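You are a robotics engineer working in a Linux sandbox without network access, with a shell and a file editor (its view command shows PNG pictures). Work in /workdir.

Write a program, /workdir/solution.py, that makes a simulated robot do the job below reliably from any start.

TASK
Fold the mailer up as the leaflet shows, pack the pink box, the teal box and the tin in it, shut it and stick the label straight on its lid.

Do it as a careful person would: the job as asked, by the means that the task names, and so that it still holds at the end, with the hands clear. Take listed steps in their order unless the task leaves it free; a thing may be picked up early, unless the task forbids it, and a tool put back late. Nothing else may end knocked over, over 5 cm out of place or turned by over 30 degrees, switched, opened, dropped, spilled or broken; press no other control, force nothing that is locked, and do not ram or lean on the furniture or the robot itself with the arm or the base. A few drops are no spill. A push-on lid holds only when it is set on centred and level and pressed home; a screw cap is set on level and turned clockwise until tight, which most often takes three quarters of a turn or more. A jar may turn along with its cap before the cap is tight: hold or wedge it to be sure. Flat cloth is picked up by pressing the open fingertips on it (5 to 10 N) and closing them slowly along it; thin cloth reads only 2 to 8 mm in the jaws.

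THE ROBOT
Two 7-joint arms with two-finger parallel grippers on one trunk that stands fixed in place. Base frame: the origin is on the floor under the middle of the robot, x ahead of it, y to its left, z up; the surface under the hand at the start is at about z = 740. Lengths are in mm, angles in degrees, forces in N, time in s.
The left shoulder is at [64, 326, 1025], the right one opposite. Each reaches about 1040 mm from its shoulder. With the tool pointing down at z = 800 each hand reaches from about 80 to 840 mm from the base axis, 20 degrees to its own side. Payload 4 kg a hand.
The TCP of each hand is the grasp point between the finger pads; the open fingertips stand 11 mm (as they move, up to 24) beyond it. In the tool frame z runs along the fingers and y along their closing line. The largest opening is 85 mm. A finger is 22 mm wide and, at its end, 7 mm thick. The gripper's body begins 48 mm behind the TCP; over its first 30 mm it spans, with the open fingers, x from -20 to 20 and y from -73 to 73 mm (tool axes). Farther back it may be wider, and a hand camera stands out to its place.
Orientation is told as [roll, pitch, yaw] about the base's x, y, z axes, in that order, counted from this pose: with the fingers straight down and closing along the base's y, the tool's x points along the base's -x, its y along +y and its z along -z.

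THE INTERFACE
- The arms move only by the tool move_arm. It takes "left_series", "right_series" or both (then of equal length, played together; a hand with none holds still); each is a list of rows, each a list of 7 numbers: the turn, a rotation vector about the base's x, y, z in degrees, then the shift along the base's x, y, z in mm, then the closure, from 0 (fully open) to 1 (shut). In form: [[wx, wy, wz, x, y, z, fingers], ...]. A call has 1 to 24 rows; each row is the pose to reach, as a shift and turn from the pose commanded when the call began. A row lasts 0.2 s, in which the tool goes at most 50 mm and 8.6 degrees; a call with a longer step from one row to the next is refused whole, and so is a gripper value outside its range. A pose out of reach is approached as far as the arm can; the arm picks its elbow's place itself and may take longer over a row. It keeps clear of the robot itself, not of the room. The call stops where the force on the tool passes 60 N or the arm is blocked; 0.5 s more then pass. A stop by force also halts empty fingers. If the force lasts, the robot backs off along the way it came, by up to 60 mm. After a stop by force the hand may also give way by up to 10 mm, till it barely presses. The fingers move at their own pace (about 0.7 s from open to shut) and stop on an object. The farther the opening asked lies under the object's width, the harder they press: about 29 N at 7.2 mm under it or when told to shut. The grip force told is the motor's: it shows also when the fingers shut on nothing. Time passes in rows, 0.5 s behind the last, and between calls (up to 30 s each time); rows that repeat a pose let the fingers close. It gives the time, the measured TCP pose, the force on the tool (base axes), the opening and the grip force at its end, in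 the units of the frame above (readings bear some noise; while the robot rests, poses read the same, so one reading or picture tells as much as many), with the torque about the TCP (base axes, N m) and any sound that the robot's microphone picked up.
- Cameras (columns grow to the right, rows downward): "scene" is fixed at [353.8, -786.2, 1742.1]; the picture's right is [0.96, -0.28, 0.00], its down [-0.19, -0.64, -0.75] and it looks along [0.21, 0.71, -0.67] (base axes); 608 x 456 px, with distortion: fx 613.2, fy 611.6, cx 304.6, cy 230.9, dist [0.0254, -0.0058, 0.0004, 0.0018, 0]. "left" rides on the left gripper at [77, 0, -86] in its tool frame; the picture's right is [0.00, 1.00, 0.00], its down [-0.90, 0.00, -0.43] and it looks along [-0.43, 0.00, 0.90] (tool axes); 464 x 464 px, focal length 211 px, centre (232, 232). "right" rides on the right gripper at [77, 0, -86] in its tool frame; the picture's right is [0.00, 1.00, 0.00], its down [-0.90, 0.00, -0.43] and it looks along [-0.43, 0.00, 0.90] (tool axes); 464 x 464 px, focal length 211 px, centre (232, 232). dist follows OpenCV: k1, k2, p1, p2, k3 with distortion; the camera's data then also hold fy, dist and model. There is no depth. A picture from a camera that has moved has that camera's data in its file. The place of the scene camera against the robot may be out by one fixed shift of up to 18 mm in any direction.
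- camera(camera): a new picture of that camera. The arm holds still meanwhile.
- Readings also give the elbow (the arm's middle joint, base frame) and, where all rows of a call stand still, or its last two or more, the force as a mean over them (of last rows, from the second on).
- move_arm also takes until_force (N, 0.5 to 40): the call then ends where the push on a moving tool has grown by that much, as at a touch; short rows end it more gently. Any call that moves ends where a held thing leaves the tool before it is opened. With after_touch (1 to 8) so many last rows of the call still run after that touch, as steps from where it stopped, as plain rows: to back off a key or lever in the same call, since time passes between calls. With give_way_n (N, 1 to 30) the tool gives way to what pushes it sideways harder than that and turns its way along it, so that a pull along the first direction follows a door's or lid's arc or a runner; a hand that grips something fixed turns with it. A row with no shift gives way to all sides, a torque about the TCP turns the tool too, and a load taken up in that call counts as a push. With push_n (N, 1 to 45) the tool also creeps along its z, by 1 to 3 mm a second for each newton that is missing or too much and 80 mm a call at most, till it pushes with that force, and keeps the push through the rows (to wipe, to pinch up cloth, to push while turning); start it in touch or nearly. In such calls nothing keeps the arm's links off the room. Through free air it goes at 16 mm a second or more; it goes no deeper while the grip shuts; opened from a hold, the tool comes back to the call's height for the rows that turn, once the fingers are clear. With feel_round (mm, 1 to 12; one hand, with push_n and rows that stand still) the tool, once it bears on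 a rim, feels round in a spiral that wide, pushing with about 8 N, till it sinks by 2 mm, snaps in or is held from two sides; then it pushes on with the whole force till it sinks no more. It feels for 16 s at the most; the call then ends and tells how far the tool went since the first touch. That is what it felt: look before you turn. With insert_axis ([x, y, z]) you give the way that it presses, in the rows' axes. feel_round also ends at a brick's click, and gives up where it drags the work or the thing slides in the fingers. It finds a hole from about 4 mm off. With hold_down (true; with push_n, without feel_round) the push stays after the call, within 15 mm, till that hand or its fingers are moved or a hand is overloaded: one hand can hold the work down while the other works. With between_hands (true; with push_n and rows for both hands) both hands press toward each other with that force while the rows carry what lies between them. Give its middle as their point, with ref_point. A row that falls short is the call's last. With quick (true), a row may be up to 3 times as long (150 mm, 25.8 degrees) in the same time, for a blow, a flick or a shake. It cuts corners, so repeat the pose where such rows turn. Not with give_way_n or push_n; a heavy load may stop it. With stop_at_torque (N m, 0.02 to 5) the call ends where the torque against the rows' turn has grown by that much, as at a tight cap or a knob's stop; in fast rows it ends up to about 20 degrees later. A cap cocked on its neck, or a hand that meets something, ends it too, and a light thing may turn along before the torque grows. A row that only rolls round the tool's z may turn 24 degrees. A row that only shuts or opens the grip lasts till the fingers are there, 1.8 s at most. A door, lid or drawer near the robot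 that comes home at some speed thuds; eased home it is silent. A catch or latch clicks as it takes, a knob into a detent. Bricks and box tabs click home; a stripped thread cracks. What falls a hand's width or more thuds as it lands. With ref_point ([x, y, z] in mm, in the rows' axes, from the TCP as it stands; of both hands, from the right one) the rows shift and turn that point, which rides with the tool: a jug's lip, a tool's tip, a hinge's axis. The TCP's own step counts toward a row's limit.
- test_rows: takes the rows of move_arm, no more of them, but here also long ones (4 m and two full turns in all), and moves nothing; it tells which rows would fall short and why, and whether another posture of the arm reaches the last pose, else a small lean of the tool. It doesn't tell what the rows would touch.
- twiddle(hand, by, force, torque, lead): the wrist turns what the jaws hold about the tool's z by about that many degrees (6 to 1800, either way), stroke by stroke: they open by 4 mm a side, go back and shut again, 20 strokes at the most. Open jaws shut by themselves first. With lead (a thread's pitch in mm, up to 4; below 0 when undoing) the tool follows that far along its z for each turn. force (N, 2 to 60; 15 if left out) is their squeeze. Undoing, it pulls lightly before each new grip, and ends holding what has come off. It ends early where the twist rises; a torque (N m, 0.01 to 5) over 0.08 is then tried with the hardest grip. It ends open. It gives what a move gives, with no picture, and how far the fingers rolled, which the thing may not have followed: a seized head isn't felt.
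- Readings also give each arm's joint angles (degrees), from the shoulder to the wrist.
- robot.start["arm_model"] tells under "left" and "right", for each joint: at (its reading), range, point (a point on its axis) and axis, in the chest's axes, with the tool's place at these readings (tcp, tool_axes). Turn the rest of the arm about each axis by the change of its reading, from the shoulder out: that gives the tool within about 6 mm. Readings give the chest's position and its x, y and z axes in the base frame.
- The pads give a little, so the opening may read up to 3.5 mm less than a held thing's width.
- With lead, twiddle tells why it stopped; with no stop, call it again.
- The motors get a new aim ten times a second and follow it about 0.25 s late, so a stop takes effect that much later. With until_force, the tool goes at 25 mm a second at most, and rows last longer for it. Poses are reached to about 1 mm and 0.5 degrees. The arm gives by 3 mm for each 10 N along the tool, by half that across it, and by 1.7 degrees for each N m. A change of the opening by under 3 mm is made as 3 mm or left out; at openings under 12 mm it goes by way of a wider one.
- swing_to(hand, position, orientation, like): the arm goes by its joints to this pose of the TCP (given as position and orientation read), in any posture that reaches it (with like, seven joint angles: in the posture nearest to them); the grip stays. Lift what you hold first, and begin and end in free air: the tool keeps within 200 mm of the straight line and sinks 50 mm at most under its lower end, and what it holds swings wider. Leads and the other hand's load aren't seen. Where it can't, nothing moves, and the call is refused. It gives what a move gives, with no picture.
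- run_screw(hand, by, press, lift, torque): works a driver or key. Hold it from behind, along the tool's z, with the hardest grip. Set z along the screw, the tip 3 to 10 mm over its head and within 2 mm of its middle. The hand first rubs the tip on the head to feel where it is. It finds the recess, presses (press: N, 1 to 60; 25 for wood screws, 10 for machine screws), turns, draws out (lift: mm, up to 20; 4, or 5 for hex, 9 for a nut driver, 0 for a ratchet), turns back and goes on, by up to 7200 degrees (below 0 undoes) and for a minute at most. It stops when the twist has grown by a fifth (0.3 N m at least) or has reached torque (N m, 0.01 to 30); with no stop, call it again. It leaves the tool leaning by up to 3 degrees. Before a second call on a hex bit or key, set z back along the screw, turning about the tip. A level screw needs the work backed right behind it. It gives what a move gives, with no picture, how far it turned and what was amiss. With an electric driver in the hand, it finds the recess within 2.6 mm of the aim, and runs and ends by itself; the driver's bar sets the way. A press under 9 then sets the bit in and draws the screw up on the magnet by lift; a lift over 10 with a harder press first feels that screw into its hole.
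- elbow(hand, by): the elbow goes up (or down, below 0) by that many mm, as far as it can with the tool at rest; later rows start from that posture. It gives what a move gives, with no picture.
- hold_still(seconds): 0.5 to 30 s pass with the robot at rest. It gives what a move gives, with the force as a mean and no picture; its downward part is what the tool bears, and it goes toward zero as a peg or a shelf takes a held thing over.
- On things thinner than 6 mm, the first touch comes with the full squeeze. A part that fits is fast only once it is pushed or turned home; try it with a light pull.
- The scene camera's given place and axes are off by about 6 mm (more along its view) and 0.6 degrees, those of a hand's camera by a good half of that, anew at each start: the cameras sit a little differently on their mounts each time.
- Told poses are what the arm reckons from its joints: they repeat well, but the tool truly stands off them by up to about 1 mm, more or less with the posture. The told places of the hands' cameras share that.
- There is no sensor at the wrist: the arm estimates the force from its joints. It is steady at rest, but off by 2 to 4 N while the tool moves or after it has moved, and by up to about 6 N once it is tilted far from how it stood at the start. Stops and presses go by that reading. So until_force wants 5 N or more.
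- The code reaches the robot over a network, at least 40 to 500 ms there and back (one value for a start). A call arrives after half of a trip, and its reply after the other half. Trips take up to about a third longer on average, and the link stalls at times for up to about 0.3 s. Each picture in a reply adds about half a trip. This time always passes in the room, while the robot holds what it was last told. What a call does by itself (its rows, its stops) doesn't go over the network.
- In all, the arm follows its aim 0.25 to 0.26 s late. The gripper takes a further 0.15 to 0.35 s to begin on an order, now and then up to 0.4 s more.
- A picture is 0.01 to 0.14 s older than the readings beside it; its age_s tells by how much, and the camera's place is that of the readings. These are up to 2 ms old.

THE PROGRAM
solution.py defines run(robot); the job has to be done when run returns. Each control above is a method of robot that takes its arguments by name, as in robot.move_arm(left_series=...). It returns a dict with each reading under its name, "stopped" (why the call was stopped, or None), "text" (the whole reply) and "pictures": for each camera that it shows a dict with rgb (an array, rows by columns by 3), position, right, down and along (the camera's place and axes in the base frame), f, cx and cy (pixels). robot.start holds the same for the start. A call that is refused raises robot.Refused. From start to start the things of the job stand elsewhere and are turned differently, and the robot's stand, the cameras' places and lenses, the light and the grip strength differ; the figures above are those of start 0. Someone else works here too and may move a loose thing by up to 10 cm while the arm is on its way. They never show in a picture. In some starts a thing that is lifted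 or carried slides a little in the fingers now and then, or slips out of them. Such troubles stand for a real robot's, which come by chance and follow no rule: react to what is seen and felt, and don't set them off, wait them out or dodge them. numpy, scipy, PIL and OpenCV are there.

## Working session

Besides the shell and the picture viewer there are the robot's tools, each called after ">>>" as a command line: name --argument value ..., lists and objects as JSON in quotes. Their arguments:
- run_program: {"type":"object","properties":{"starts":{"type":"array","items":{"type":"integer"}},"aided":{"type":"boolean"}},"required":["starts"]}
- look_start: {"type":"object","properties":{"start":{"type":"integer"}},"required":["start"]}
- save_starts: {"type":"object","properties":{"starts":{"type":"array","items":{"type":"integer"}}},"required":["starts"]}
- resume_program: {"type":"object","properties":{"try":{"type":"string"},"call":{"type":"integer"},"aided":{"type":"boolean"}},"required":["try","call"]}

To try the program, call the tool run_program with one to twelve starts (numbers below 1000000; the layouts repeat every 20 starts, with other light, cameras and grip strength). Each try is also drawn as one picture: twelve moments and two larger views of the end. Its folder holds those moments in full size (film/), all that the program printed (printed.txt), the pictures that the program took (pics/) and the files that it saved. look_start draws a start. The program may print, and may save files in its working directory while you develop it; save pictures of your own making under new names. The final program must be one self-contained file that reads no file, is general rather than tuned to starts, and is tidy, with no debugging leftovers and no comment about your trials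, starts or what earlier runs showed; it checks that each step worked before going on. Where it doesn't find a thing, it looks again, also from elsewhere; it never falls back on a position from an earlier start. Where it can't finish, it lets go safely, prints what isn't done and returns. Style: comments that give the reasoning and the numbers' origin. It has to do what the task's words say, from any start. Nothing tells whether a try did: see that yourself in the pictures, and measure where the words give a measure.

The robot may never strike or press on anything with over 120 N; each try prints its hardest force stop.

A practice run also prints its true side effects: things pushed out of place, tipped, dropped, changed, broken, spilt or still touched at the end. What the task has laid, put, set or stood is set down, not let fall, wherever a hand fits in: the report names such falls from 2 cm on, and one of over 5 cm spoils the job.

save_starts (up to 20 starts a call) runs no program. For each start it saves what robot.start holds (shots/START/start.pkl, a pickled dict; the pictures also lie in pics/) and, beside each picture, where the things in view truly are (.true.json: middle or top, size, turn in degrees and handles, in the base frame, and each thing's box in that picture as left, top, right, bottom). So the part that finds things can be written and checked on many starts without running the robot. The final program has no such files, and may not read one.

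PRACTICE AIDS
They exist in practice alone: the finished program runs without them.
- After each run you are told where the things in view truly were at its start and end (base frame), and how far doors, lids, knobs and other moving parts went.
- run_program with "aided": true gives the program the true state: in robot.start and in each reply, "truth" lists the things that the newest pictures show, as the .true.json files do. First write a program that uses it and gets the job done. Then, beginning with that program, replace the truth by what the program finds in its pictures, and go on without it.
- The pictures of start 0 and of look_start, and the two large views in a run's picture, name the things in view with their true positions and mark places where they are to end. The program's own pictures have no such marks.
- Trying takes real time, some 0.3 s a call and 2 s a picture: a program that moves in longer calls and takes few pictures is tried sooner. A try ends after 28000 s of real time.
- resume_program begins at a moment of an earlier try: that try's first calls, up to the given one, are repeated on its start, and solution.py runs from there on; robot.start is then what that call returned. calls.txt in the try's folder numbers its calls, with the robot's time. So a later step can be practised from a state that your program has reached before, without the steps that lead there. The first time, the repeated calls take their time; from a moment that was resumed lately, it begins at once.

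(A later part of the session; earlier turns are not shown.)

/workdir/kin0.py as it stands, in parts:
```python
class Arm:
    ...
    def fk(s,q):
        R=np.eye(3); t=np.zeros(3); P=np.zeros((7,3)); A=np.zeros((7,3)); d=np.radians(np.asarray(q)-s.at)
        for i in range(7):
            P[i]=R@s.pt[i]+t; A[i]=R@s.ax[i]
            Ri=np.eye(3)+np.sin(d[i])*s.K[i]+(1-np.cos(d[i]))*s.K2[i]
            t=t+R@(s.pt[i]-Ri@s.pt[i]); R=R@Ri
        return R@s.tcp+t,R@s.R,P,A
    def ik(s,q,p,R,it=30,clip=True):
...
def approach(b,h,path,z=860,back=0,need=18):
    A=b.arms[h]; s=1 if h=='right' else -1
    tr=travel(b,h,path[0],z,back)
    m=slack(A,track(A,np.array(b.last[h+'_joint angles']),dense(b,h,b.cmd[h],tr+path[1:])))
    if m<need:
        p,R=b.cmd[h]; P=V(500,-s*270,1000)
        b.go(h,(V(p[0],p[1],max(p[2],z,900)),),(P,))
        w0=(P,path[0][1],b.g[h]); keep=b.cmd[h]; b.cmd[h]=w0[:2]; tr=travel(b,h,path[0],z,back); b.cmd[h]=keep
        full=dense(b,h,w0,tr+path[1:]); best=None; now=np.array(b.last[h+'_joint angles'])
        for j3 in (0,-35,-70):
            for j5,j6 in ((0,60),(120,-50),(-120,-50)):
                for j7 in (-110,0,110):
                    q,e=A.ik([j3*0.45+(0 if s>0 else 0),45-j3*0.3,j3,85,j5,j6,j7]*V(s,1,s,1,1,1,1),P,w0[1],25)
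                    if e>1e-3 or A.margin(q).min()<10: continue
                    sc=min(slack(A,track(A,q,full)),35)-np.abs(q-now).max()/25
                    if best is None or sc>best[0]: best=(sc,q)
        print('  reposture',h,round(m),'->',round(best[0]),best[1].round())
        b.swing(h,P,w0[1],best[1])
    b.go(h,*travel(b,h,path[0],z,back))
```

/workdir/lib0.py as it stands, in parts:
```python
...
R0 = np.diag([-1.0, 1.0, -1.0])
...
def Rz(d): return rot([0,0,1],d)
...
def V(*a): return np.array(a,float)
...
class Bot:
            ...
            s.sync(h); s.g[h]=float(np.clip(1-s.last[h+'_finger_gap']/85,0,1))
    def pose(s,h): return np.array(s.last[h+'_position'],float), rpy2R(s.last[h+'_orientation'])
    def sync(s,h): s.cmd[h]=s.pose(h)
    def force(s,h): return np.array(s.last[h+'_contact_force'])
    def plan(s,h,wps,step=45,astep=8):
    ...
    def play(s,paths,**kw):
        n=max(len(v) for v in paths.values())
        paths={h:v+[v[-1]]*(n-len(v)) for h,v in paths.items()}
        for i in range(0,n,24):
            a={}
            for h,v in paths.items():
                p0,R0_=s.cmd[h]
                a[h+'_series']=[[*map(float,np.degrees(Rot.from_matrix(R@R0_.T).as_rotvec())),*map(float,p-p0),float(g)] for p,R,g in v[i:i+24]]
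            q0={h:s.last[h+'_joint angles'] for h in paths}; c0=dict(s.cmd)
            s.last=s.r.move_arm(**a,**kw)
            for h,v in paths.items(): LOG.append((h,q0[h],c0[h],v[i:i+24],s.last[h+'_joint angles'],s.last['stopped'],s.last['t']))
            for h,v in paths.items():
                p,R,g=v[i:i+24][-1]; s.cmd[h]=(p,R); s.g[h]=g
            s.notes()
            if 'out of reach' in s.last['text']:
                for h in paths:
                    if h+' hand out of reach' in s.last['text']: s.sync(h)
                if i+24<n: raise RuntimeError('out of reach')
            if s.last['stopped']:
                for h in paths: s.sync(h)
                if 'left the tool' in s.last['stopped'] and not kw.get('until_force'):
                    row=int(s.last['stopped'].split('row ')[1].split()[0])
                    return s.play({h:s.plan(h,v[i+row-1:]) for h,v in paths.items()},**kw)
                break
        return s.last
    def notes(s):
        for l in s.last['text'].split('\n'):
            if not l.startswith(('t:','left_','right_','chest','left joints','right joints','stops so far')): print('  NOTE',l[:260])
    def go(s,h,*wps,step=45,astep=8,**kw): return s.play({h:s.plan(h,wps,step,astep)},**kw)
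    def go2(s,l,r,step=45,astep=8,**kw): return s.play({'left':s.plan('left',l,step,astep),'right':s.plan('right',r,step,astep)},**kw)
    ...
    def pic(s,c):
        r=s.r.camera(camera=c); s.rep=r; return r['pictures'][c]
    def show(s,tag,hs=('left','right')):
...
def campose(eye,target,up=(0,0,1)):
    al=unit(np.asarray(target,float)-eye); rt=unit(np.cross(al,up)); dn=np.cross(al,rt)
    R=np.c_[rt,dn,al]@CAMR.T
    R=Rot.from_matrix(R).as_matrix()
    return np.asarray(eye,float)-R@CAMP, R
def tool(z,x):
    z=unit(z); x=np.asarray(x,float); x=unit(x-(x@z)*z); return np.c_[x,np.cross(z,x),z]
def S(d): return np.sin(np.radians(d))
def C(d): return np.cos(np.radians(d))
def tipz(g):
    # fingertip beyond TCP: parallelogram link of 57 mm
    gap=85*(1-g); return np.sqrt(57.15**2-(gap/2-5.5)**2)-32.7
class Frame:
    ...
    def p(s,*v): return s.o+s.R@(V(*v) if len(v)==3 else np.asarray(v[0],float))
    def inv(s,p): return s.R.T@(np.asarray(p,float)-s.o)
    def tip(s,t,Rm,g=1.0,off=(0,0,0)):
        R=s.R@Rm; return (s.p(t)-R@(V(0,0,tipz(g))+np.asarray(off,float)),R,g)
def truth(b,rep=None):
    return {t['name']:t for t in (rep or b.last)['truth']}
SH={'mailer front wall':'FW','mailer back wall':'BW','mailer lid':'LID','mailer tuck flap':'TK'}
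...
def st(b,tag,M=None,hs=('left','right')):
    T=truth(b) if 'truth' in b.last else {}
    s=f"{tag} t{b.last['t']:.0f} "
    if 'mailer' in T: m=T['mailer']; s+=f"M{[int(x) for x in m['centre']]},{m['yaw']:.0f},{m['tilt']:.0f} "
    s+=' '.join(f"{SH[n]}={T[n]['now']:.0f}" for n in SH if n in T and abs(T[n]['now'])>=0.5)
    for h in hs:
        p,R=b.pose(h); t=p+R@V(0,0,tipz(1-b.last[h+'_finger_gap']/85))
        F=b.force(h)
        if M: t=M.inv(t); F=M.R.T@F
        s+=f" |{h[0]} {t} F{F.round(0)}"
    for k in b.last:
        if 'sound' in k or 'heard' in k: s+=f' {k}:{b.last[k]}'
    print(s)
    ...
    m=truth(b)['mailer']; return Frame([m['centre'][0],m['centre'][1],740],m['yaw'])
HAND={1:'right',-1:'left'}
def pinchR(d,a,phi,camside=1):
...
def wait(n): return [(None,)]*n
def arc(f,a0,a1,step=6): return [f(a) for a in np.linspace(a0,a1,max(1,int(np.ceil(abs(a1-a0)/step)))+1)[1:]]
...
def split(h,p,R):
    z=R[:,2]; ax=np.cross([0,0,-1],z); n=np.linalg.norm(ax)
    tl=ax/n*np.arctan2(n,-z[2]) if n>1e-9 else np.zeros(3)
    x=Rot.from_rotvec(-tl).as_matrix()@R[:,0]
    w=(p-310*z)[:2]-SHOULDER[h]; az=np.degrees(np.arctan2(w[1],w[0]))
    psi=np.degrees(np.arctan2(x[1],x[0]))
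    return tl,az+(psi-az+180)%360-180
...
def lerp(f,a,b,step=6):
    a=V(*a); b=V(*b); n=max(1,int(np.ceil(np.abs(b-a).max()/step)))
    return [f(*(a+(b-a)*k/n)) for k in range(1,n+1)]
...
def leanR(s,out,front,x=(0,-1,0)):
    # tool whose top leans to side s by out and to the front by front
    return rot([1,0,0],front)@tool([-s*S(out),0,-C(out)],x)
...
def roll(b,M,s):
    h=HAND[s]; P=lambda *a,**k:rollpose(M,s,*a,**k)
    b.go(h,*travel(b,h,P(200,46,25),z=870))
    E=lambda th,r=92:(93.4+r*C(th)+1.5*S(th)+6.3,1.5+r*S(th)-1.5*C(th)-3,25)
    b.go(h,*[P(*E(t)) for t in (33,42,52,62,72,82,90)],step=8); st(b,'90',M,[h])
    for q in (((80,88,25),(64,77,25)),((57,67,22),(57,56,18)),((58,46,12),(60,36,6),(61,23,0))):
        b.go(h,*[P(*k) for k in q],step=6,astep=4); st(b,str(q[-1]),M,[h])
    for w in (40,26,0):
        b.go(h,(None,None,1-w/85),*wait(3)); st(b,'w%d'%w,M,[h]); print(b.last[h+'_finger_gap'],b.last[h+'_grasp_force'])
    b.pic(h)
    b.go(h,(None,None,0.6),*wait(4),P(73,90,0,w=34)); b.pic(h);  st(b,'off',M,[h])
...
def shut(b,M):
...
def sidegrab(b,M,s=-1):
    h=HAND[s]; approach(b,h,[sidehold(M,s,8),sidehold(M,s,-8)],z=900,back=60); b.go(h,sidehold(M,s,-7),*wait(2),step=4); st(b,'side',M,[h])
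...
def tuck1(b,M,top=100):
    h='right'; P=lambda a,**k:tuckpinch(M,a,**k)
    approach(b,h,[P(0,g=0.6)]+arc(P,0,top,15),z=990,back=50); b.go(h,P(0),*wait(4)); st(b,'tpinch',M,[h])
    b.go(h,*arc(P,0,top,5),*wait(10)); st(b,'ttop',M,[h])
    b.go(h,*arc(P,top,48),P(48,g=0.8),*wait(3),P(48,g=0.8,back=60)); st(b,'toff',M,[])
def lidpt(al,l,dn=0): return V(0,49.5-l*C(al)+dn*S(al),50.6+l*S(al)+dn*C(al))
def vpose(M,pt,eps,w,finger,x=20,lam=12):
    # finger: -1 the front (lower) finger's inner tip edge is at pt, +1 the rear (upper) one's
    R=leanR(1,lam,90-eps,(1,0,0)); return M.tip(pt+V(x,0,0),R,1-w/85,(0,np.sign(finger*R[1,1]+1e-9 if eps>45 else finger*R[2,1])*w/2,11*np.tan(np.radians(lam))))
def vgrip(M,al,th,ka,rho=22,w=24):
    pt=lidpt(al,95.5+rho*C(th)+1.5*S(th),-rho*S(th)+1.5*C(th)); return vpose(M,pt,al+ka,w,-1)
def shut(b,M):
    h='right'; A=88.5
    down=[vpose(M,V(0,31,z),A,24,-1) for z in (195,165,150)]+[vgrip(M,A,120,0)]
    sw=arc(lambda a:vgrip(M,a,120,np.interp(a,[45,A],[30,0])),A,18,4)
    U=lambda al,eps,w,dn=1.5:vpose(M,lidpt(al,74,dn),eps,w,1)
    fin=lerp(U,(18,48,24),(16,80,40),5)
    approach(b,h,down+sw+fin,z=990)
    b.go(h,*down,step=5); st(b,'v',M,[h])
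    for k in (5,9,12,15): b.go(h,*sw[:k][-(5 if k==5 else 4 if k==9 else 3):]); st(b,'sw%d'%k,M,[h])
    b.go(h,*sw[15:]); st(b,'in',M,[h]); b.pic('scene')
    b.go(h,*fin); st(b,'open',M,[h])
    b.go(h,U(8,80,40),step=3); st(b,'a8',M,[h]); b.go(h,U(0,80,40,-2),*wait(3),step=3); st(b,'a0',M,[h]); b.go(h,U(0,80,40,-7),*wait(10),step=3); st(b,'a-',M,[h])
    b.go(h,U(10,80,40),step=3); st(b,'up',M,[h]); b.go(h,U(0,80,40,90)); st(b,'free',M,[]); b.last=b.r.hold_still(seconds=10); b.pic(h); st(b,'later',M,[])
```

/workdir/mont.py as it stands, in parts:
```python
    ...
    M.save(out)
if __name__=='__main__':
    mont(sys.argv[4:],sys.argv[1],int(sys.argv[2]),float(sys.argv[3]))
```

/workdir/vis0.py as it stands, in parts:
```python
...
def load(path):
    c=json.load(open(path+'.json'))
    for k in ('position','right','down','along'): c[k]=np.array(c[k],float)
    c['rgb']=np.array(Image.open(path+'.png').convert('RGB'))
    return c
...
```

View /workdir/runs/041_start18/film.png

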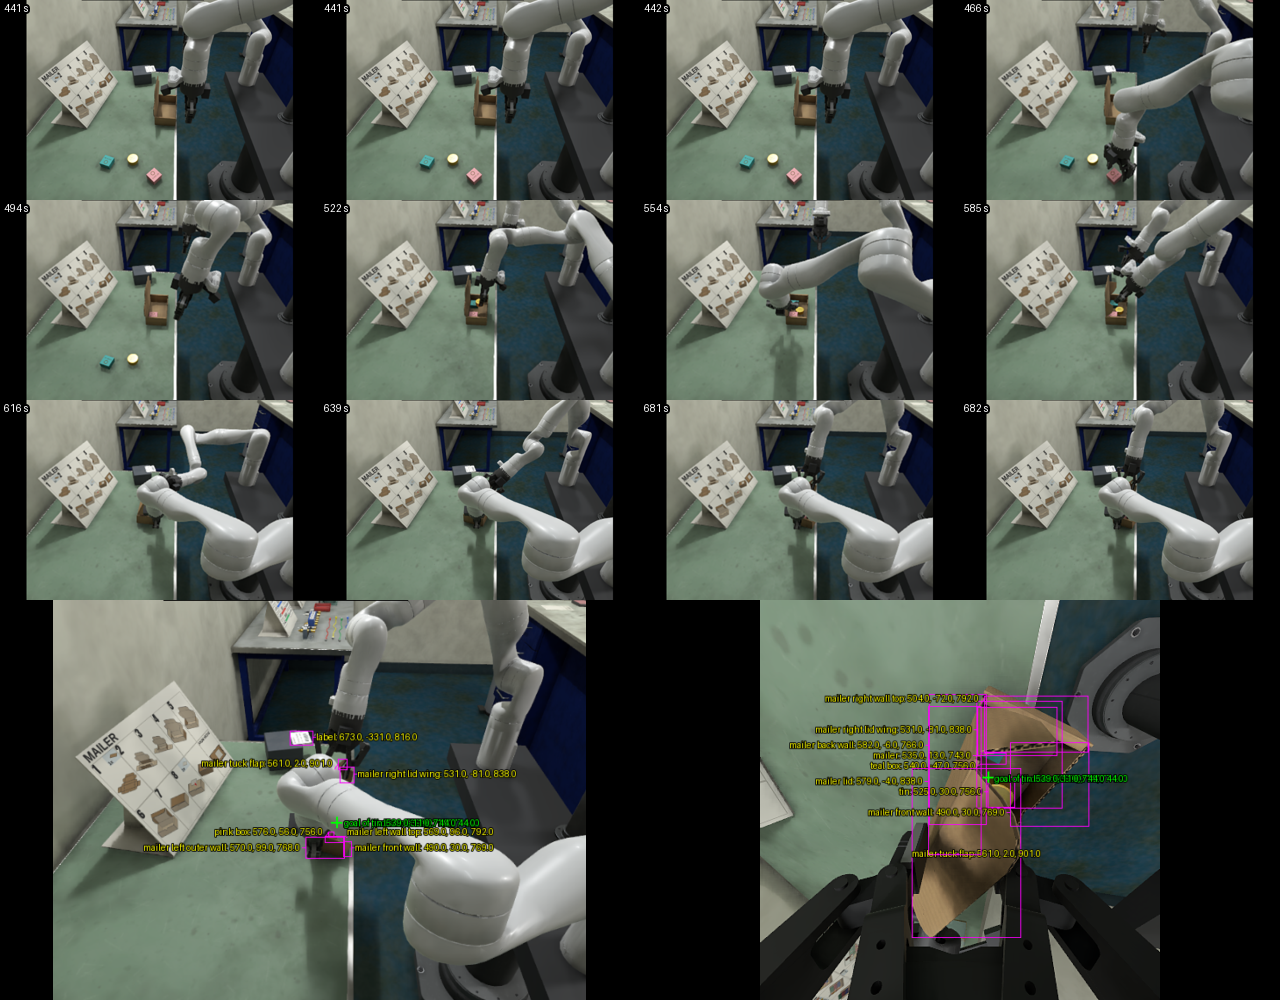

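```bash
cd /workdir && grep -n " 58[3-9]\.\| 59[0-4]\." runs/041_start18/calls.txt; cat >> lib0.py <<'EOF'
def sidehold(M,s,z): return M.tip((s*98.5,-8,50+z),leanR(s,30,0,(s,0,0)),0.45)
def wing2p(M,s,x,w,z=104,yb=54.5,g=None): return M.tip((s*x,yb-w/2,z),leanR(s,35,0,(s,0,0)),1-(w if g is None else g)/85)
def wings2(b,M,hold=2):
    for s in (-1,1): approach(b,HAND[s],[wing2p(M,s,130,28),wing2p(M,s,68,28)],z=930,back=40)
    both=lambda f,**k:b.go2(f(-1),f(1),**k)
    both(lambda s:[wing2p(M,s,68,28)],step=6); st(b,'w2in',M)
    both(lambda s:[wing2p(M,s,68,20),*wait(2),wing2p(M,s,68,13,yb=53),*wait(2),wing2p(M,s,68,8,yb=52,g=3),*wait(2+5*hold)]); st(b,'w2shut',M); print(b.last['left_finger_gap'],b.last['right_finger_gap'])
    both(lambda s:[wing2p(M,s,68,16),*wait(2),wing2p(M,s,68,28),*wait(2),wing2p(M,s,130,28)],step=8); st(b,'w2out',M,[])
    both(lambda s:[wing2p(M,s,175,28,z=170)])
EOF
python3 - <<'EOF'
s=open('/workdir/lib0.py').read()
s=s.replace("""if n in T and abs(T[n]['now'])>=0.5)""","""if n in T and abs(T[n]['now'])>=0.5 and SH[n] not in HIDE)""").replace("HAND={1:","HIDE=set()\nHAND={1:")
s=s.replace("    for k in (5,9,12,15): b.go(h,*sw[:k][-(5 if k==5 else 4 if k==9 else 3):]); st(b,'sw%d'%k,M,[h])\n","""    for k in (5,9,12,15):
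        b.go(h,*sw[:k][-(5 if k==5 else 4 if k==9 else 3):]); st(b,'sw%d'%k,M,[h])
        if np.linalg.norm(b.force(h))>25: return
""")
open('/workdir/lib0.py','w').write(s)
EOF
cat > exp/e33.py <<'EOF'
def run(robot):
    HIDE.update('lOW lWT lIW rOW rWT rIW lFE lBE rFE rBE'.split())
    b=Bot(robot); b.pic('scene'); M=Frame([601.5,-0.5,740],-90)
    wings2(b,M); sidegrab(b,M); tuck1(b,M); shut(b,M)
EOF
cat lib0.py kin0.py exp/e33.py > solution.py
```

```text
199:199 584.6 s move_arm
200:200 590.0 s move_arm
201:201 592.3 s move_arm
202:202 594.1 s move_arm
```

>>> resume_program --try "041_start18" --call 199 --aided true

```text
start 18: the program ran to its end; ended at 672 s after 32 calls; force stops 0; side effects: rp mailer left side is still touched; rp mailer left roll is still touched; picture: runs/042_start18/film.png
truly, at the start (base frame, mm): mailer middle [630.0, -2.0, 741.0], turned -86.0 degrees; pink box middle [584.0, 373.0, 752.0], turned -131.0 degrees; mailer inside top [634.0, -2.0, 743.0], turned -86.0 degrees; teal box middle [775.0, 326.0, 752.0], turned -16.0 degrees; tin middle [676.0, 306.0, 750.0], turned -158.0 degrees; label middle [673.0, -331.0, 816.0], turned -74.0 degrees; mailer right front ear middle [565.0, -118.0, 741.0], turned to -0.0 degrees (shut 90.0, open 0.0); mailer left inner wall middle [618.0, 170.0, 741.0], turned to 0.0 degrees (shut 90.0, open 0.0); mailer left front ear middle [550.0, 103.0, 741.0], turned to -0.0 degrees (shut 90.0, open 0.0); mailer left wall top middle [620.0, 143.0, 741.0], turned to 0.0 degrees (shut 90.0, open 0.0); mailer front wall middle [556.0, -7.0, 741.0], turned to 0.0 degrees (shut 90.0, open 0.0); mailer left outer wall middle [622.0, 115.0, 741.0], turned to -0.0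 degrees (shut 90.0, open 0.0); mailer right outer wall middle [638.0, -120.0, 741.0], turned to -0.0 degrees (shut 90.0, open 0.0); mailer right wall top middle [640.0, -148.0, 741.0], turned to 0.0 degrees (shut 90.0, open 0.0); mailer right inner wall middle [642.0, -175.0, 741.0], turned to 0.0 degrees (shut 90.0, open 0.0); mailer left back ear middle [695.0, 114.0, 741.0], turned to 0.0 degrees (shut 90.0, open 0.0)
truly, at the end (base frame, mm): mailer middle [610.0, -2.0, 741.0], turned -88.0 degrees; pink box middle [627.0, 46.0, 755.0], turned -178.0 degrees; mailer inside top [614.0, -2.0, 743.0], turned -88.0 degrees; teal box middle [632.0, -47.0, 755.0], turned 1.0 degrees; tin middle [599.0, 0.0, 753.0], turned -177.0 degrees; label middle [673.0, -331.0, 816.0], turned -74.0 degrees; mailer left wall top middle [607.0, 88.0, 790.0], turned to 93.5 degrees (shut 90.0, open 0.0); mailer left lid wing middle [607.0, 78.0, 807.0], turned to 97.3 degrees (shut 90.0, open 0.0); mailer left outer wall middle [607.0, 92.0, 766.0], turned to 89.8 degrees (shut 90.0, open 0.0); mailer tuck flap middle [562.0, -3.0, 847.0], turned to 44.4 degrees (shut 90.0, open 0.0); mailer lid middle [621.0, -1.0, 820.0], turned to 51.2 degrees (shut 90.0, open 0.0); mailer right lid wing middle [612.0, -82.0, 807.0], turned to 96.7 degrees (shut 90.0, open 0.0); mailer front wall middle [561.0, -3.0, 766.0], turned to 90.6 degrees (shut 90.0, open 0.0); mailer back wall middle [659.0, 0.0, 766.0], turned to 90.7 degrees (shut 90.0, open 0.0); mailer right wall top middle [612.0, -92.0, 791.0], turned to 89.9 degrees (shut 90.0, open 0.0); mailer right outer wall middle [613.0, -95.0, 766.0], turned to 89.4 degrees (shut 90.0, open 0.0)
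truly, parts that move: mailer right front ear turns from 90 (shut) to 0 (open) degrees: -0 at the start, -0 to -0 on the way, -0 at the end; mailer left inner wall turns from 90 (shut) to 0 (open) degrees: 0 at the start, 0 to 85.6 on the way, 85.6 at the end; mailer left front ear turns from 90 (shut) to 0 (open) degrees: -0 at the start, -0 to -0 on the way, -0 at the end; mailer left wall top turns from 90 (shut) to 0 (open) degrees: 0 at the start, 0 to 93.7 on the way, 93.5 at the end; mailer front wall turns from 90 (shut) to 0 (open) degrees: 0 at the start, 0 to 91 on the way, 90.6 at the end; mailer left outer wall turns from 90 (shut) to 0 (open) degrees: -0 at the start, -0 to 89.9 on the way, 89.8 at the end; mailer right outer wall turns from 90 (shut) to 0 (open) degrees: -0 at the start, -0 to 89.4 on the way, 89.4 at the end; mailer right wall top turns from 90 (shut) to 0 (open) degrees: 0 at the start, 0 to 90 on the way, 89.9 at the end
w2in t599 M[604, 0, 741],-90,0 lWG=132 rWG=133 |l [-68.1  40.7 104.4] F[-1.  3.  1.] |r [ 67.4  40.4 104.3] F[ 1.  4. -1.]
w2shut t603 M[601, 0, 741],-90,0 LID=-0 lWG=172 rWG=172 |l [-67.9  48.4 104.6] F[1. 4. 1.] |r [ 67.9  48.4 104.1] F[-2.  2.  0.]
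6.0 6.0
w2out t607 M[606, 0, 741],-90,0 LID=0 lWG=98 rWG=97
side t612 M[606, 0, 741],-90,0 FW=90 BW=90 LID=0 lWG=97 rWG=97 |l [-97.8  -7.1  48.9] F[-2.  1. 11.]
  reposture right 5 -> 19 [-31.  29. -20.  93. -31.  72. -64.]
tpinch t623 M[606, 0, 741],-90,0 FW=90 BW=90 LID=1 TK=-1 lWG=97 rWG=97 |r [ 14.8  51.  166.2] F[-1.  4. -0.]
ttop t630 M[609, -2, 742],-89,0 FW=90 BW=90 LID=3 TK=96 lWG=97 rWG=97 |r [ 15.8  31.7 142.7] F[-1. 10.  4.]
toff t634 M[609, -1, 741],-89,0 FW=90 BW=90 LID=2 TK=46 lWG=97 rWG=97
v t641 M[609, -1, 741],-89,0 FW=90 BW=90 LID=4 TK=102 lWG=97 rWG=97 |r [ 20.7  39.3 142.1] F[0. 0. 7.]
sw5 t642 M[609, -1, 741],-89,0 FW=90 BW=92 LID=21 TK=100 lWG=97 rWG=97 |r [ 21.2  11.5 130.8] F[-0.  1.  6.]
sw9 t644 M[609, -1, 741],-89,0 FW=90 LID=36 TK=96 lWG=97 rWG=97 |r [ 21.5  -6.8 115.7] F[1. 1. 6.]
sw12 t645 M[609, -1, 741],-89,0 FW=90 LID=50 TK=94 lWG=97 rWG=97 |r [ 21.1 -18.5  99.2] F[1. 0. 5.]
sw15 t646 M[610, -1, 741],-88,0 FW=90 LID=61 TK=93 lWG=97 rWG=97 |r [ 21.7 -26.2  84.5] F[2. 4. 3.]
in t648 M[610, -1, 741],-88,0 FW=90 LID=72 TK=89 lWG=97 rWG=97 |r [ 21.8 -32.2  68.1] F[1. 3. 3.]
open t651 M[610, -2, 741],-88,0 FW=90 BW=92 LID=72 TK=56 lWG=97 rWG=97 |r [ 20.6 -41.6  72.3] F[1. 1. 1.]
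a8 t652 M[610, -2, 741],-88,0 FW=90 BW=92 LID=80 TK=56 lWG=97 rWG=97 |r [ 20.8 -43.9  61.7] F[-0.  2.  3.]
a0 t654 M[610, -2, 741],-88,0 FW=90 BW=92 LID=86 TK=44 lWG=97 rWG=97 |r [ 20.8 -42.3  53.3] F[ 1.  1. 10.]
a- t658 M[610, -2, 741],-88,0 FW=91 BW=92 LID=86 TK=39 lWG=97 rWG=97 |r [ 20.5 -40.5  51.8] F[ 1.  2. 14.]
up t660 M[610, -2, 741],-88,0 FW=91 BW=92 LID=79 TK=44 lWG=97 rWG=97 |r [ 21.1 -43.2  63.5] F[-1.  0.  1.]
free t661 M[610, -2, 741],-88,0 FW=91 BW=91 LID=51 TK=44 lWG=97 rWG=97
later t672 M[610, -2, 741],-88,0 FW=91 BW=91 LID=51 TK=44 lWG=97 rWG=97
```

```bash
cd /workdir && grep -n " 63[0-9]\.\| 64[0-2]\." runs/042_start18/calls.txt; cat >> lib0.py <<'EOF'
def shut(b,M,th=130,rho=26,ain=15):
    h='right'; A=88.5
    down=[vpose(M,V(0,31,z),A,24,-1) for z in (195,165,150)]+[vgrip(M,A,th,0,rho)]
    sw=arc(lambda a:vgrip(M,a,th,np.interp(a,[ain,45,A],[35,(180-th)/2,0]),rho),A,ain,4)
    U=lambda al,eps,w,dn=1.5:vpose(M,lidpt(al,95.5-rho,dn),eps,w,1)
    fin=lerp(U,(ain,ain+35,24),(ain-2,80,46),5)
    approach(b,h,down+sw+fin,z=990)
    b.go(h,*down,step=5); st(b,'v',M,[h])
    for k0,k in ((0,6),(6,12),(12,15),(15,17),(17,99)):
        b.go(h,*sw[k0:k]); st(b,'sw%d'%k,M,[h])
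        if np.linalg.norm(b.force(h))>25: return
    b.go(h,*fin); st(b,'open',M,[h])
    b.go(h,U(6,80,46),step=3); st(b,'a6',M,[h]); b.go(h,U(0,80,46,-1),*wait(3),step=3); st(b,'a0',M,[h]); b.go(h,U(0,80,46,-6),*wait(10),step=3); st(b,'a-',M,[h])
    b.go(h,U(10,80,46),step=3); st(b,'up',M,[h]); b.go(h,U(0,80,46,90)); st(b,'free',M,[]); b.last=b.r.hold_still(seconds=10); b.pic(h); st(b,'later',M,[])
EOF
cat > exp/e34.py <<'EOF'
def run(robot):
    HIDE.update('lOW lWT lIW rOW rWT rIW lFE lBE rFE rBE'.split())
    b=Bot(robot); b.pic('scene'); M=Frame([609,-1,740],-89)
    shut(b,M)
EOF
cat lib0.py kin0.py exp/e34.py > solution.py
```

```text
214:214 630.1 s move_arm
215:215 634.1 s move_arm
216:216 637.6 s move_arm
217:217 640.9 s move_arm
218:218 642.5 s move_arm
```

>>> resume_program --try "042_start18" --call 215 --aided true

```text
start 18: the program ran to its end; ended at 672 s after 16 calls; force stops 0; side effects: rp mailer left side is still touched; rp mailer left roll is still touched; picture: runs/043_start18/film.png
truly, at the start (base frame, mm): mailer middle [630.0, -2.0, 741.0], turned -86.0 degrees; pink box middle [584.0, 373.0, 752.0], turned -131.0 degrees; mailer inside top [634.0, -2.0, 743.0], turned -86.0 degrees; teal box middle [775.0, 326.0, 752.0], turned -16.0 degrees; tin middle [676.0, 306.0, 750.0], turned -158.0 degrees; label middle [673.0, -331.0, 816.0], turned -74.0 degrees; mailer right front ear middle [565.0, -118.0, 741.0], turned to -0.0 degrees (shut 90.0, open 0.0); mailer left inner wall middle [618.0, 170.0, 741.0], turned to 0.0 degrees (shut 90.0, open 0.0); mailer left front ear middle [550.0, 103.0, 741.0], turned to -0.0 degrees (shut 90.0, open 0.0); mailer left wall top middle [620.0, 143.0, 741.0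], turned to 0.0 degrees (shut 90.0, open 0.0); mailer front wall middle [556.0, -7.0, 741.0], turned to 0.0 degrees (shut 90.0, open 0.0); mailer left outer wall middle [622.0, 115.0, 741.0], turned to -0.0 degrees (shut 90.0, open 0.0); mailer right outer wall middle [638.0, -120.0, 741.0], turned to -0.0 degrees (shut 90.0, open 0.0); mailer right wall top middle [640.0, -148.0, 741.0], turned to 0.0 degrees (shut 90.0, open 0.0); mailer right inner wall middle [642.0, -175.0, 741.0], turned to 0.0 degrees (shut 90.0, open 0.0); mailer left back ear middle [695.0, 114.0, 741.0], turned to 0.0 degrees (shut 90.0, open 0.0)
truly, at the end (base frame, mm): mailer middle [610.0, -2.0, 741.0], turned -88.0 degrees; pink box middle [627.0, 45.0, 755.0], turned -177.0 degrees; mailer inside top [614.0, -2.0, 743.0], turned -88.0 degrees; teal box middle [632.0, -48.0, 755.0], turned 2.0 degrees; tin middle [599.0, -1.0, 753.0], turned -177.0 degrees; label middle [673.0, -331.0, 816.0], turned -74.0 degrees; mailer left wall top middle [607.0, 88.0, 790.0], turned to 93.5 degrees (shut 90.0, open 0.0); mailer left inner wall middle [607.0, 84.0, 766.0], turned to 85.6 degrees (shut 90.0, open 0.0); mailer left lid wing middle [608.0, 78.0, 771.0], turned to 97.3 degrees (shut 90.0, open 0.0); mailer lid middle [611.0, -2.0, 789.0], turned to 91.1 degrees (shut 90.0, open 0.0); mailer tuck flap middle [563.0, -4.0, 765.0], turned to 88.3 degrees (shut 90.0, open 0.0); mailer front wall middle [560.0, -4.0, 766.0], turned to 89.3 degrees (shut 90.0, open 0.0); mailer back wall middle [659.0, 0.0, 766.0], turned to 91.2 degrees (shut 90.0, open 0.0); mailer right wall top middle [613.0, -92.0, 791.0], turned to 89.8 degrees (shut 90.0, open 0.0); mailer right lid wing middle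 [613.0, -82.0, 771.0], turned to 96.7 degrees (shut 90.0, open 0.0); mailer right front ear middle [585.0, -93.0, 765.0], turned to 89.4 degrees (shut 90.0, open 0.0)
truly, parts that move: mailer right front ear turns from 90 (shut) to 0 (open) degrees: -0 at the start, -0 to 89.4 on the way, 89.4 at the end; mailer left inner wall turns from 90 (shut) to 0 (open) degrees: 0 at the start, 0 to 85.6 on the way, 85.6 at the end; mailer left front ear turns from 90 (shut) to 0 (open) degrees: -0 at the start, -0 to 89.5 on the way, 89.4 at the end; mailer left wall top turns from 90 (shut) to 0 (open) degrees: 0 at the start, 0 to 93.6 on the way, 93.5 at the end; mailer front wall turns from 90 (shut) to 0 (open) degrees: 0 at the start, 0 to 90.1 on the way, 89.3 at the end; mailer left outer wall turns from 90 (shut) to 0 (open) degrees: -0 at the start, -0 to 89.7 on the way, 89.5 at the end; mailer right outer wall turns from 90 (shut) to 0 (open) degrees: -0 at the start, -0 to 89.4 on the way, 89.4 at the end; mailer right wall top turns from 90 (shut) to 0 (open) degrees: 0 at the start, 0 to 90 on the way, 89.8 at the end
v t642 M[609, -1, 741],-89,0 FW=90 LID=6 TK=120 lWG=97 rWG=97 |r [ 20.   39.5 139.5] F[ 1.  0. 10.]
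sw6 t643 M[609, -1, 741],-89,0 LID=19 TK=123 lWG=97 rWG=97 |r [ 19.9   9.4 122.4] F[-1.  3.  6.]
sw12 t646 M[609, -1, 741],-89,0 LID=42 TK=124 lWG=97 rWG=97 |r [ 19.8 -13.1  98.5] F[1. 0. 7.]
sw15 t647 M[609, -1, 741],-89,0 FW=90 LID=56 TK=125 lWG=97 rWG=97 |r [ 19.8 -21.4  83.4] F[0. 0. 6.]
sw17 t648 M[610, -2, 741],-88,0 FW=90 LID=66 TK=123 lWG=97 rWG=97 |r [ 20.8 -24.2  72.4] F[-0.  2.  5.]
sw99 t649 M[611, -2, 741],-87,0 FW=90 LID=74 TK=122 lWG=97 rWG=97 |r [ 21.  -25.7  62.2] F[0. 2. 7.]
open t651 M[610, -2, 741],-88,0 FW=89 LID=73 TK=101 lWG=97 rWG=97 |r [ 20.6 -39.7  67.5] F[0. 1. 2.]
a6 t652 M[610, -2, 741],-88,0 FW=89 LID=81 TK=97 lWG=97 rWG=97 |r [ 20.7 -41.9  57.9] F[0. 1. 3.]
a0 t654 M[610, -2, 741],-88,0 FW=89 LID=90 TK=90 lWG=97 |r [ 20.4 -42.5  48.1] F[-1.  1.  4.]
a- t657 M[610, -2, 741],-88,0 FW=89 LID=92 TK=88 lWG=97 |r [ 20.7 -41.4  45.8] F[1. 1. 7.]
up t660 M[610, -2, 741],-88,0 FW=89 LID=92 TK=88 lWG=97 |r [ 20.4 -41.   62.6] F[-0.  1. -1.]
free t661 M[610, -2, 741],-88,0 FW=89 BW=91 LID=91 TK=88 lWG=97
later t671 M[610, -2, 741],-88,0 FW=89 BW=91 LID=91 TK=88 lWG=97
```

```bash
cd /workdir && python3 - <<'EOF'
import json,glob
seen=0
for s in range(20):
    d={}
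    for f in glob.glob(f'shots/{s}/pics/*.true.json'):
        T=json.load(open(f))
        for t in T: d[t['name']]=t
    l=d.get('label'); fd=d.get('label feeder'); m=d.get('mailer'); lf=d.get('leaflet')
    print(s,'M',m and (m['centre'][:2],m['yaw']),'L',l and (l['centre'][:2],l['yaw']),'F',fd and (fd['centre'],fd['size']),'leaf',lf and (lf['centre'],lf['size'],lf['yaw']),[ [int(v) for v in d[n]['centre'][:2]] for n in ('pink box','teal box','tin') if n in d])
EOF
tail -3 runs/043_start18/calls.txt
```

```text
229 660.6 s move_arm
230 671.2 s hold_still
231 671.4 s cameraTraceback (most recent call last):
  File "<stdin>", line 7, in <module>
TypeError: string indices must be integers, not 'str'
```

```bash
cd /workdir && python3 - <<'EOF'
import json,glob
I=lambda v:[int(x) for x in v]
for s in range(20):
    d={}
    for f in glob.glob(f'shots/{s}/pics/*.true.json'):
        T=json.load(open(f))
        for t in T['things']: d[t['name']]=t
    l=d.get('label'); fd=d.get('label feeder'); m=d.get('mailer'); lf=d.get('leaflet')
    print(s,'M',m and I(m['centre'][:2]+[m['yaw']]),'L',l and I(l['centre'][:2]+[l['yaw']]),'F',fd and (I(fd['centre']),I(fd['size'])),'leaf',lf and (I(lf['centre']),I(lf['size']),lf['yaw']),[ I(d[n]['centre'][:2]) for n in ('pink box','teal box','tin') if n in d])
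EOF
```

```text
0 M [606, 66, -116] L [670, -181, -114] F None leaf None [[514, 333], [752, 320], [744, 431]]
1 M [535, -51, 49] L [570, -342, -90] F None leaf None [[531, 247], [380, 207], [755, 283]]
2 M [622, 16, -10] L [543, -398, -62] F None leaf None [[456, 276], [755, 316], [538, 311]]
3 M [622, -18, -62] L [684, -298, -76] F None leaf None [[637, 343], [595, 220], [772, 206]]
4 M [565, -38, -178] L [569, -350, -126] F None leaf None [[448, 281], [720, 140], [565, 289]]
5 M [597, 107, -145] L [529, -360, -113] F None leaf None [[592, 330], [666, 384], [482, 245]]
6 M [663, 52, 107] L [730, -201, -99] F None leaf None [[662, 356], [792, 213], [535, 251]]
7 M [628, -142, 118] L [683, -405, -104] F None leaf None [[622, 131], [519, 205], [549, 333]]
8 M [496, -62, 39] L [625, -394, -59] F ([670, -367, 777], [120, 118, 75]) leaf None [[512, 279], [751, 175], [521, 351]]
9 M [627, -57, -85] L [741, -336, -104] F None leaf None [[533, 268], [754, 178], [618, 244]]
10 M [628, 147, 61] L [744, -327, -88] F None leaf None [[844, 204], [853, 294], [638, 408]]
11 M [609, 4, 141] L [641, -356, -55] F None leaf None [[760, 379], [728, 299], [627, 429]]
12 M [585, 36, -120] L [476, -314, -121] F ([521, -341, 777], [120, 118, 75]) leaf None [[586, 280], [764, 126], [584, 374]]
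13 M [636, -76, -111] L [580, -386, -95] F None leaf None [[657, 170], [722, 283], [548, 275]]
14 M [584, -49, -100] L [603, -409, -75] F None leaf None [[716, 134], [654, 346], [869, 175]]
15 M [579, -150, -108] L [773, -397, -120] F None leaf None [[760, 70], [834, 167], [669, 129]]
16 M [603, -157, -113] L [709, -400, -114] F None leaf None [[615, 128], [767, 229], [566, 347]]
17 M [581, -15, -123] L [579, -416, -95] F None leaf None [[765, 114], [520, 228], [724, 270]]
18 M [630, -2, -86] L [673, -331, -74] F None leaf None [[584, 373], [775, 326], [676, 306]]
19 M [622, -50, -116] L [664, -349, -69] F ([713, -329, 777], [120, 118, 75]) leaf None [[642, 189], [687, 360], [738, 207]]
```

```bash
cd /workdir && cat >> lib0.py <<'EOF'
def labp(F,x,y,z,w,eps=20,yaw=0,cam=-1):
    R=Rz(yaw)@tool([0,C(eps),-S(eps)],[cam,0,0]); return F.tip((x,y,z),R,1-w/85)
def labst(b,tag,F,rep=None):
    t=truth(b,rep).get('label'); p,R=b.pose('right'); tp=p+R[:,2]*tipz(1-b.last['right_finger_gap']/85)
    print(tag,'t%.0f'%b.last['t'],'label',t and (F.inv(t['centre']),round(t['yaw']-F.yaw),t['tilt']),'tip',F.inv(tp),'F',F.R.T@b.force('right'),'gap',b.last['right_finger_gap'])
EOF
cat > exp/e35.py <<'EOF'
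def run(robot):
    HIDE.update('lOW lWT lIW rOW rWT rIW lFE lBE rFE rBE'.split())
    b=Bot(robot); M=Frame([610,-2,740],-88); L=Frame([673,-331,740],-74)
    b.go('left',sidehold(M,-1,5),sidehold(M,-1,120))
    w=campose(V(560,-331,960),V(673,-331,815),(1,0,0)); approach(b,'right',[(w[0],w[1],0.75)],z=930); b.pic('right')
    X=15; h='right'
    put=[labp(M,19+X,-13,110,0),labp(M,19+X,-13,62,0)]
    approach(b,h,[labp(L,X,-60,85,22),labp(L,X,-17,75.5,22),labp(L,X,-17,130,0)]+put,z=900)
    b.go(h,labp(L,X,-45,76,22),labp(L,X,-17,75.5,22),step=8); b.pic(h); labst(b,'at',L,b.rep)
    b.go(h,labp(L,X,-17,75.5,0),*wait(4)); labst(b,'shut',L)
    b.go(h,labp(L,X,-16,84,0),step=3); labst(b,'8',L); b.pic(h)
    b.go(h,labp(L,X,-14,100,0),step=4); labst(b,'25',L); b.pic(h)
    b.go(h,labp(L,X,-14,135,0),step=8); labst(b,'60',L); b.pic(h)
    b.go(h,put[0]); labst(b,'over',M)
    w=campose(M.p(-110,10,110),M.p(19,0,80)); approach(b,'left',[(w[0],w[1],1)],z=900); b.pic('left')
    b.go(h,labp(M,19+X,-13,70,0),labp(M,19+X,-14.5,62,0),step=4); labst(b,'down',M); b.pic('left'); b.pic(h)
    P=lambda z:M.tip((-4,17,55+z),leanR(-1,25,-5,(-1,0,0)),1)
    approach(b,'left',[P(20),P(-5)],z=880); b.go('left',P(-6),*wait(3),step=4); st(b,'lpress',M)
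    b.go(h,labp(M,19+X,-14.5,67,12),*wait(4)); labst(b,'open',M); b.pic(h)
    for y in (-22,-30,-45): b.go(h,labp(M,19+X,y,67,12),step=3); labst(b,'y%d'%y,M)
    b.pic(h); b.go(h,labp(M,100,-120,130,12)); b.go('left',P(60))
    w=campose(M.p(-110,10,110),M.p(19,0,60)); approach(b,'left',[(w[0],w[1],1)],z=900); b.pic('left'); labst(b,'end',M,b.rep); st(b,'',M,[])
EOF
cat lib0.py kin0.py exp/e35.py > solution.py
```

```text
(no output)
```

>>> resume_program --try "043_start18" --call 231 --aided true

```text
start 18: the program crashed; ended at 675 s after 2 calls; force stops 0; side effects: none; picture: runs/044_start18/film.png
truly, at the start (base frame, mm): mailer middle [630.0, -2.0, 741.0], turned -86.0 degrees; pink box middle [584.0, 373.0, 752.0], turned -131.0 degrees; mailer inside top [634.0, -2.0, 743.0], turned -86.0 degrees; teal box middle [775.0, 326.0, 752.0], turned -16.0 degrees; tin middle [676.0, 306.0, 750.0], turned -158.0 degrees; label middle [673.0, -331.0, 816.0], turned -74.0 degrees; mailer right front ear middle [565.0, -118.0, 741.0], turned to -0.0 degrees (shut 90.0, open 0.0); mailer left inner wall middle [618.0, 170.0, 741.0], turned to 0.0 degrees (shut 90.0, open 0.0); mailer left front ear middle [550.0, 103.0, 741.0], turned to -0.0 degrees (shut 90.0, open 0.0); mailer left wall top middle [620.0, 143.0, 741.0], turned to 0.0 degrees (shut 90.0, open 0.0); mailer front wall middle [556.0, -7.0, 741.0], turned to 0.0 degrees (shut 90.0, open 0.0); mailer left outer wall middle [622.0, 115.0, 741.0], turned to -0.0 degrees (shut 90.0, open 0.0); mailer right outer wall middle [638.0, -120.0, 741.0], turned to -0.0 degrees (shut 90.0, open 0.0); mailer right wall top middle [640.0, -148.0, 741.0], turned to 0.0 degrees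 (shut 90.0, open 0.0); mailer right inner wall middle [642.0, -175.0, 741.0], turned to 0.0 degrees (shut 90.0, open 0.0); mailer left back ear middle [695.0, 114.0, 741.0], turned to 0.0 degrees (shut 90.0, open 0.0)
truly, at the end (base frame, mm): mailer middle [610.0, -2.0, 741.0], turned -88.0 degrees; teal box middle [632.0, -48.0, 755.0], turned 2.0 degrees; tin middle [599.0, -1.0, 753.0], turned -177.0 degrees; label middle [673.0, -331.0, 816.0], turned -74.0 degrees; mailer left wall top middle [607.0, 88.0, 790.0], turned to 93.5 degrees (shut 90.0, open 0.0); mailer left lid wing middle [608.0, 78.0, 771.0], turned to 97.3 degrees (shut 90.0, open 0.0); mailer left outer wall middle [607.0, 91.0, 766.0], turned to 89.4 degrees (shut 90.0, open 0.0); mailer left inner wall middle [607.0, 84.0, 766.0], turned to 85.6 degrees (shut 90.0, open 0.0); mailer lid middle [611.0, -2.0, 789.0], turned to 91.1 degrees (shut 90.0, open 0.0); mailer front wall middle [560.0, -4.0, 766.0], turned to 89.3 degrees (shut 90.0, open 0.0); mailer back wall middle [659.0, -1.0, 766.0], turned to 91.2 degrees (shut 90.0, open 0.0); mailer right wall top middle [613.0, -92.0, 791.0], turned to 89.8 degrees (shut 90.0, open 0.0); mailer right lid wing middle [613.0, -82.0, 771.0], turned to 96.7 degrees (shut 90.0, open 0.0); mailer right inner wall middle [613.0, -89.0, 767.0], turned to 89.3 degrees (shut 90.0, open 0.0); mailer right front ear middle [585.0, -93.0, 765.0], turned to 89.4 degrees (shut 90.0, open 0.0); mailer right outer wall middle [613.0, -96.0, 766.0], turned to 89.4 degrees (shut 90.0, open 0.0)
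truly, parts that move: mailer right front ear turns from 90 (shut) to 0 (open) degrees: -0 at the start, -0 to 89.4 on the way, 89.4 at the end; mailer left inner wall turns from 90 (shut) to 0 (open) degrees: 0 at the start, 0 to 85.6 on the way, 85.6 at the end; mailer left front ear turns from 90 (shut) to 0 (open) degrees: -0 at the start, -0 to -0 on the way, -0 at the end; mailer left wall top turns from 90 (shut) to 0 (open) degrees: 0 at the start, 0 to 93.6 on the way, 93.5 at the end; mailer front wall turns from 90 (shut) to 0 (open) degrees: 0 at the start, 0 to 90.1 on the way, 89.3 at the end; mailer left outer wall turns from 90 (shut) to 0 (open) degrees: -0 at the start, -0 to 89.6 on the way, 89.4 at the end; mailer right outer wall turns from 90 (shut) to 0 (open) degrees: -0 at the start, -0 to 89.4 on the way, 89.4 at the end; mailer right wall top turns from 90 (shut) to 0 (open) degrees: 0 at the start, 0 to 89.9 on the way, 89.8 at the end
Traceback (most recent call last):
  File "solution.py", line 626, in run
    w=campose(V(560,-331,960),V(673,-331,815),(1,0,0)); approach(b,'right',[(w[0],w[1],0.75)],z=930); b.pic('right')
                                                        ~~~~~~~~^^^^^^^^^^^^^^^^^^^^^^^^^^^^^^^^^^^^
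  File "solution.py", line 619, in approach
    print('  reposture',h,round(m),'->',round(best[0]),best[1].round())
                                              ~~~~^^^
TypeError: 'NoneType' object is not subscriptable
```

```bash
cd /workdir && cat > fake.py <<'EOF'
"""Kinematic stand-in for the robot: checks row limits and reach only."""
import pickle, numpy as np
from scipy.spatial.transform import Rotation as Rot
ns={}; exec(open('lib0.py').read(),ns); exec(open('kin0.py').read(),ns)
class Refused(Exception): pass
class Fake:
    Refused=Refused
    def __init__(s,start=18,q=None):
        s.start=pickle.load(open(f'shots/{start}/start.pkl','rb')); s.A={h:ns['Arm'](s.start,h) for h in ('left','right')}
        s.q={h:np.array(s.start[h+'_joint angles'],float) for h in s.A}; s.g={h:0 for h in s.A}; s.t=0; s.calls=0
        if q: s.q.update({h:np.array(v,float) for h,v in q.items()})
        s.P={h:s.A[h].fk(s.q[h])[:2] for h in s.A}; s.start={**s.start,**s.rep()}
    def rep(s,text=''):
        d={'t':s.t,'stopped':None,'text':text,'truth':[],'pictures':{}}
        for h in s.A:
            p,R=s.P[h]; d.update({h+'_position':p.tolist(),h+'_orientation':ns['R2rpy'](R).tolist(),h+'_contact_force':[0,0,0],h+'_finger_gap':85*(1-s.g[h]),h+'_grasp_force':0,h+'_joint angles':s.q[h].tolist()})
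        s.calls+=1; return d
    def move_arm(s,left_series=None,right_series=None,**kw):
        txt=''
        for h,rows in (('left',left_series),('right',right_series)):
            if not rows: continue
            assert len(rows)<=24; p0,R0=s.P[h]; pp,Rp=p0,R0
            for i,r in enumerate(rows):
                p=p0+r[3:6]; R=Rot.from_rotvec(np.radians(r[:3])).as_matrix()@R0
                assert np.linalg.norm(p-pp)<=50 and np.degrees(Rot.from_matrix(R@Rp.T).magnitude())<=8.6 and 0<=r[6]<=1,'row too long'
                s.q[h],e=s.A[h].ik(s.q[h],p,R,15); pp,Rp=p,R
                if e>5e-3: print('FAKE out of reach',h,p.round(),s.q[h].round(),round(e,3))
            s.P[h]=(p,R); s.g[h]=r[6]
        s.t+=0.2*len(left_series or right_series)+0.9; return s.rep(txt)
    def swing_to(s,hand,position,orientation,like=None):
        R=ns['rpy2R'](orientation); s.q[hand],e=s.A[hand].ik(like,np.array(position),R); assert e<1e-2
        s.P[hand]=(np.array(position),R); s.t+=7; return s.rep()
    def hold_still(s,seconds): s.t+=seconds; return s.rep()
    def camera(s,camera): s.t+=0.5; return {'pictures':{camera:None},'truth':[]}
if __name__=='__main__':
    g={}; exec(open('solution.py').read(),g); f=Fake(q={'left':[-16,22,-34,97,13,66,-21],'right':[-17,22,-34,97,13,66,-21]}); g['run'](f); print('t',f.t,'calls',f.calls)
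EOF
sed -i "s/w=campose(V(560,-331,960),V(673,-331,815),(1,0,0)); approach/w=(V(640,-331,900),tool([0,0,-1],[1,0,0])); approach/" exp/e35.py; cat lib0.py kin0.py exp/e35.py > solution.py; python3 fake.py 2>&1 | cut -c1-150 | grep -v "^[0-9a-z-]* t[0-9]* label"
```

```text
  NOTE 
  NOTE 
  NOTE 
Traceback (most recent call last):
  File "/workdir/fake.py", line 36, in <module>
    g={}; exec(open('solution.py').read(),g); f=Fake(q={'left':[-16,22,-34,97,13,66,-21],'right':[-17,22,-34,97,13,66,-21]}); g['run'](f); print('t',f
                                                                                                                              ~~~~~~~~^^^
  File "<string>", line 629, in run
  File "<string>", line 619, in approach
TypeError: 'NoneType' object is not subscriptable
```

```bash
cd /workdir && python3 - <<'EOF'
s=open('kin0.py').read()
s=s.replace("P=V(500,-s*270,1000)\n","P=V(500,-s*270,1000)+V(130,0,0)*max(0,path[0][1][0,2])\n")
open('kin0.py','w').write(s)
s=open('lib0.py').read()
s=s.replace("if not l.startswith(('t:'","if l and not l.startswith(('t:'")
open('lib0.py','w').write(s)
EOF
cat lib0.py kin0.py exp/e35.py > solution.py; python3 fake.py 2>&1 | cut -c1-150 | grep -v "^[0-9a-z-]* t[0-9]* label"
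```

```text
  reposture right 6 -> -6 [-51.  50. -71. 135. -14. -50. 145.]
  reposture left 0 -> 14 [-55.  76. -49.  90. -41.  83. 134.]
lpress t62  |l [-4. 17. 49.] F[0. 0. 0.] |r [ 34.  -14.5  62. ] F[0. 0. 0.]
FAKE out of reach right [519. -61. 836.] [  18.   79.  -55.  130.  -40. -117.  121.] 0.01
 t82 
t 82.3 calls 27
```

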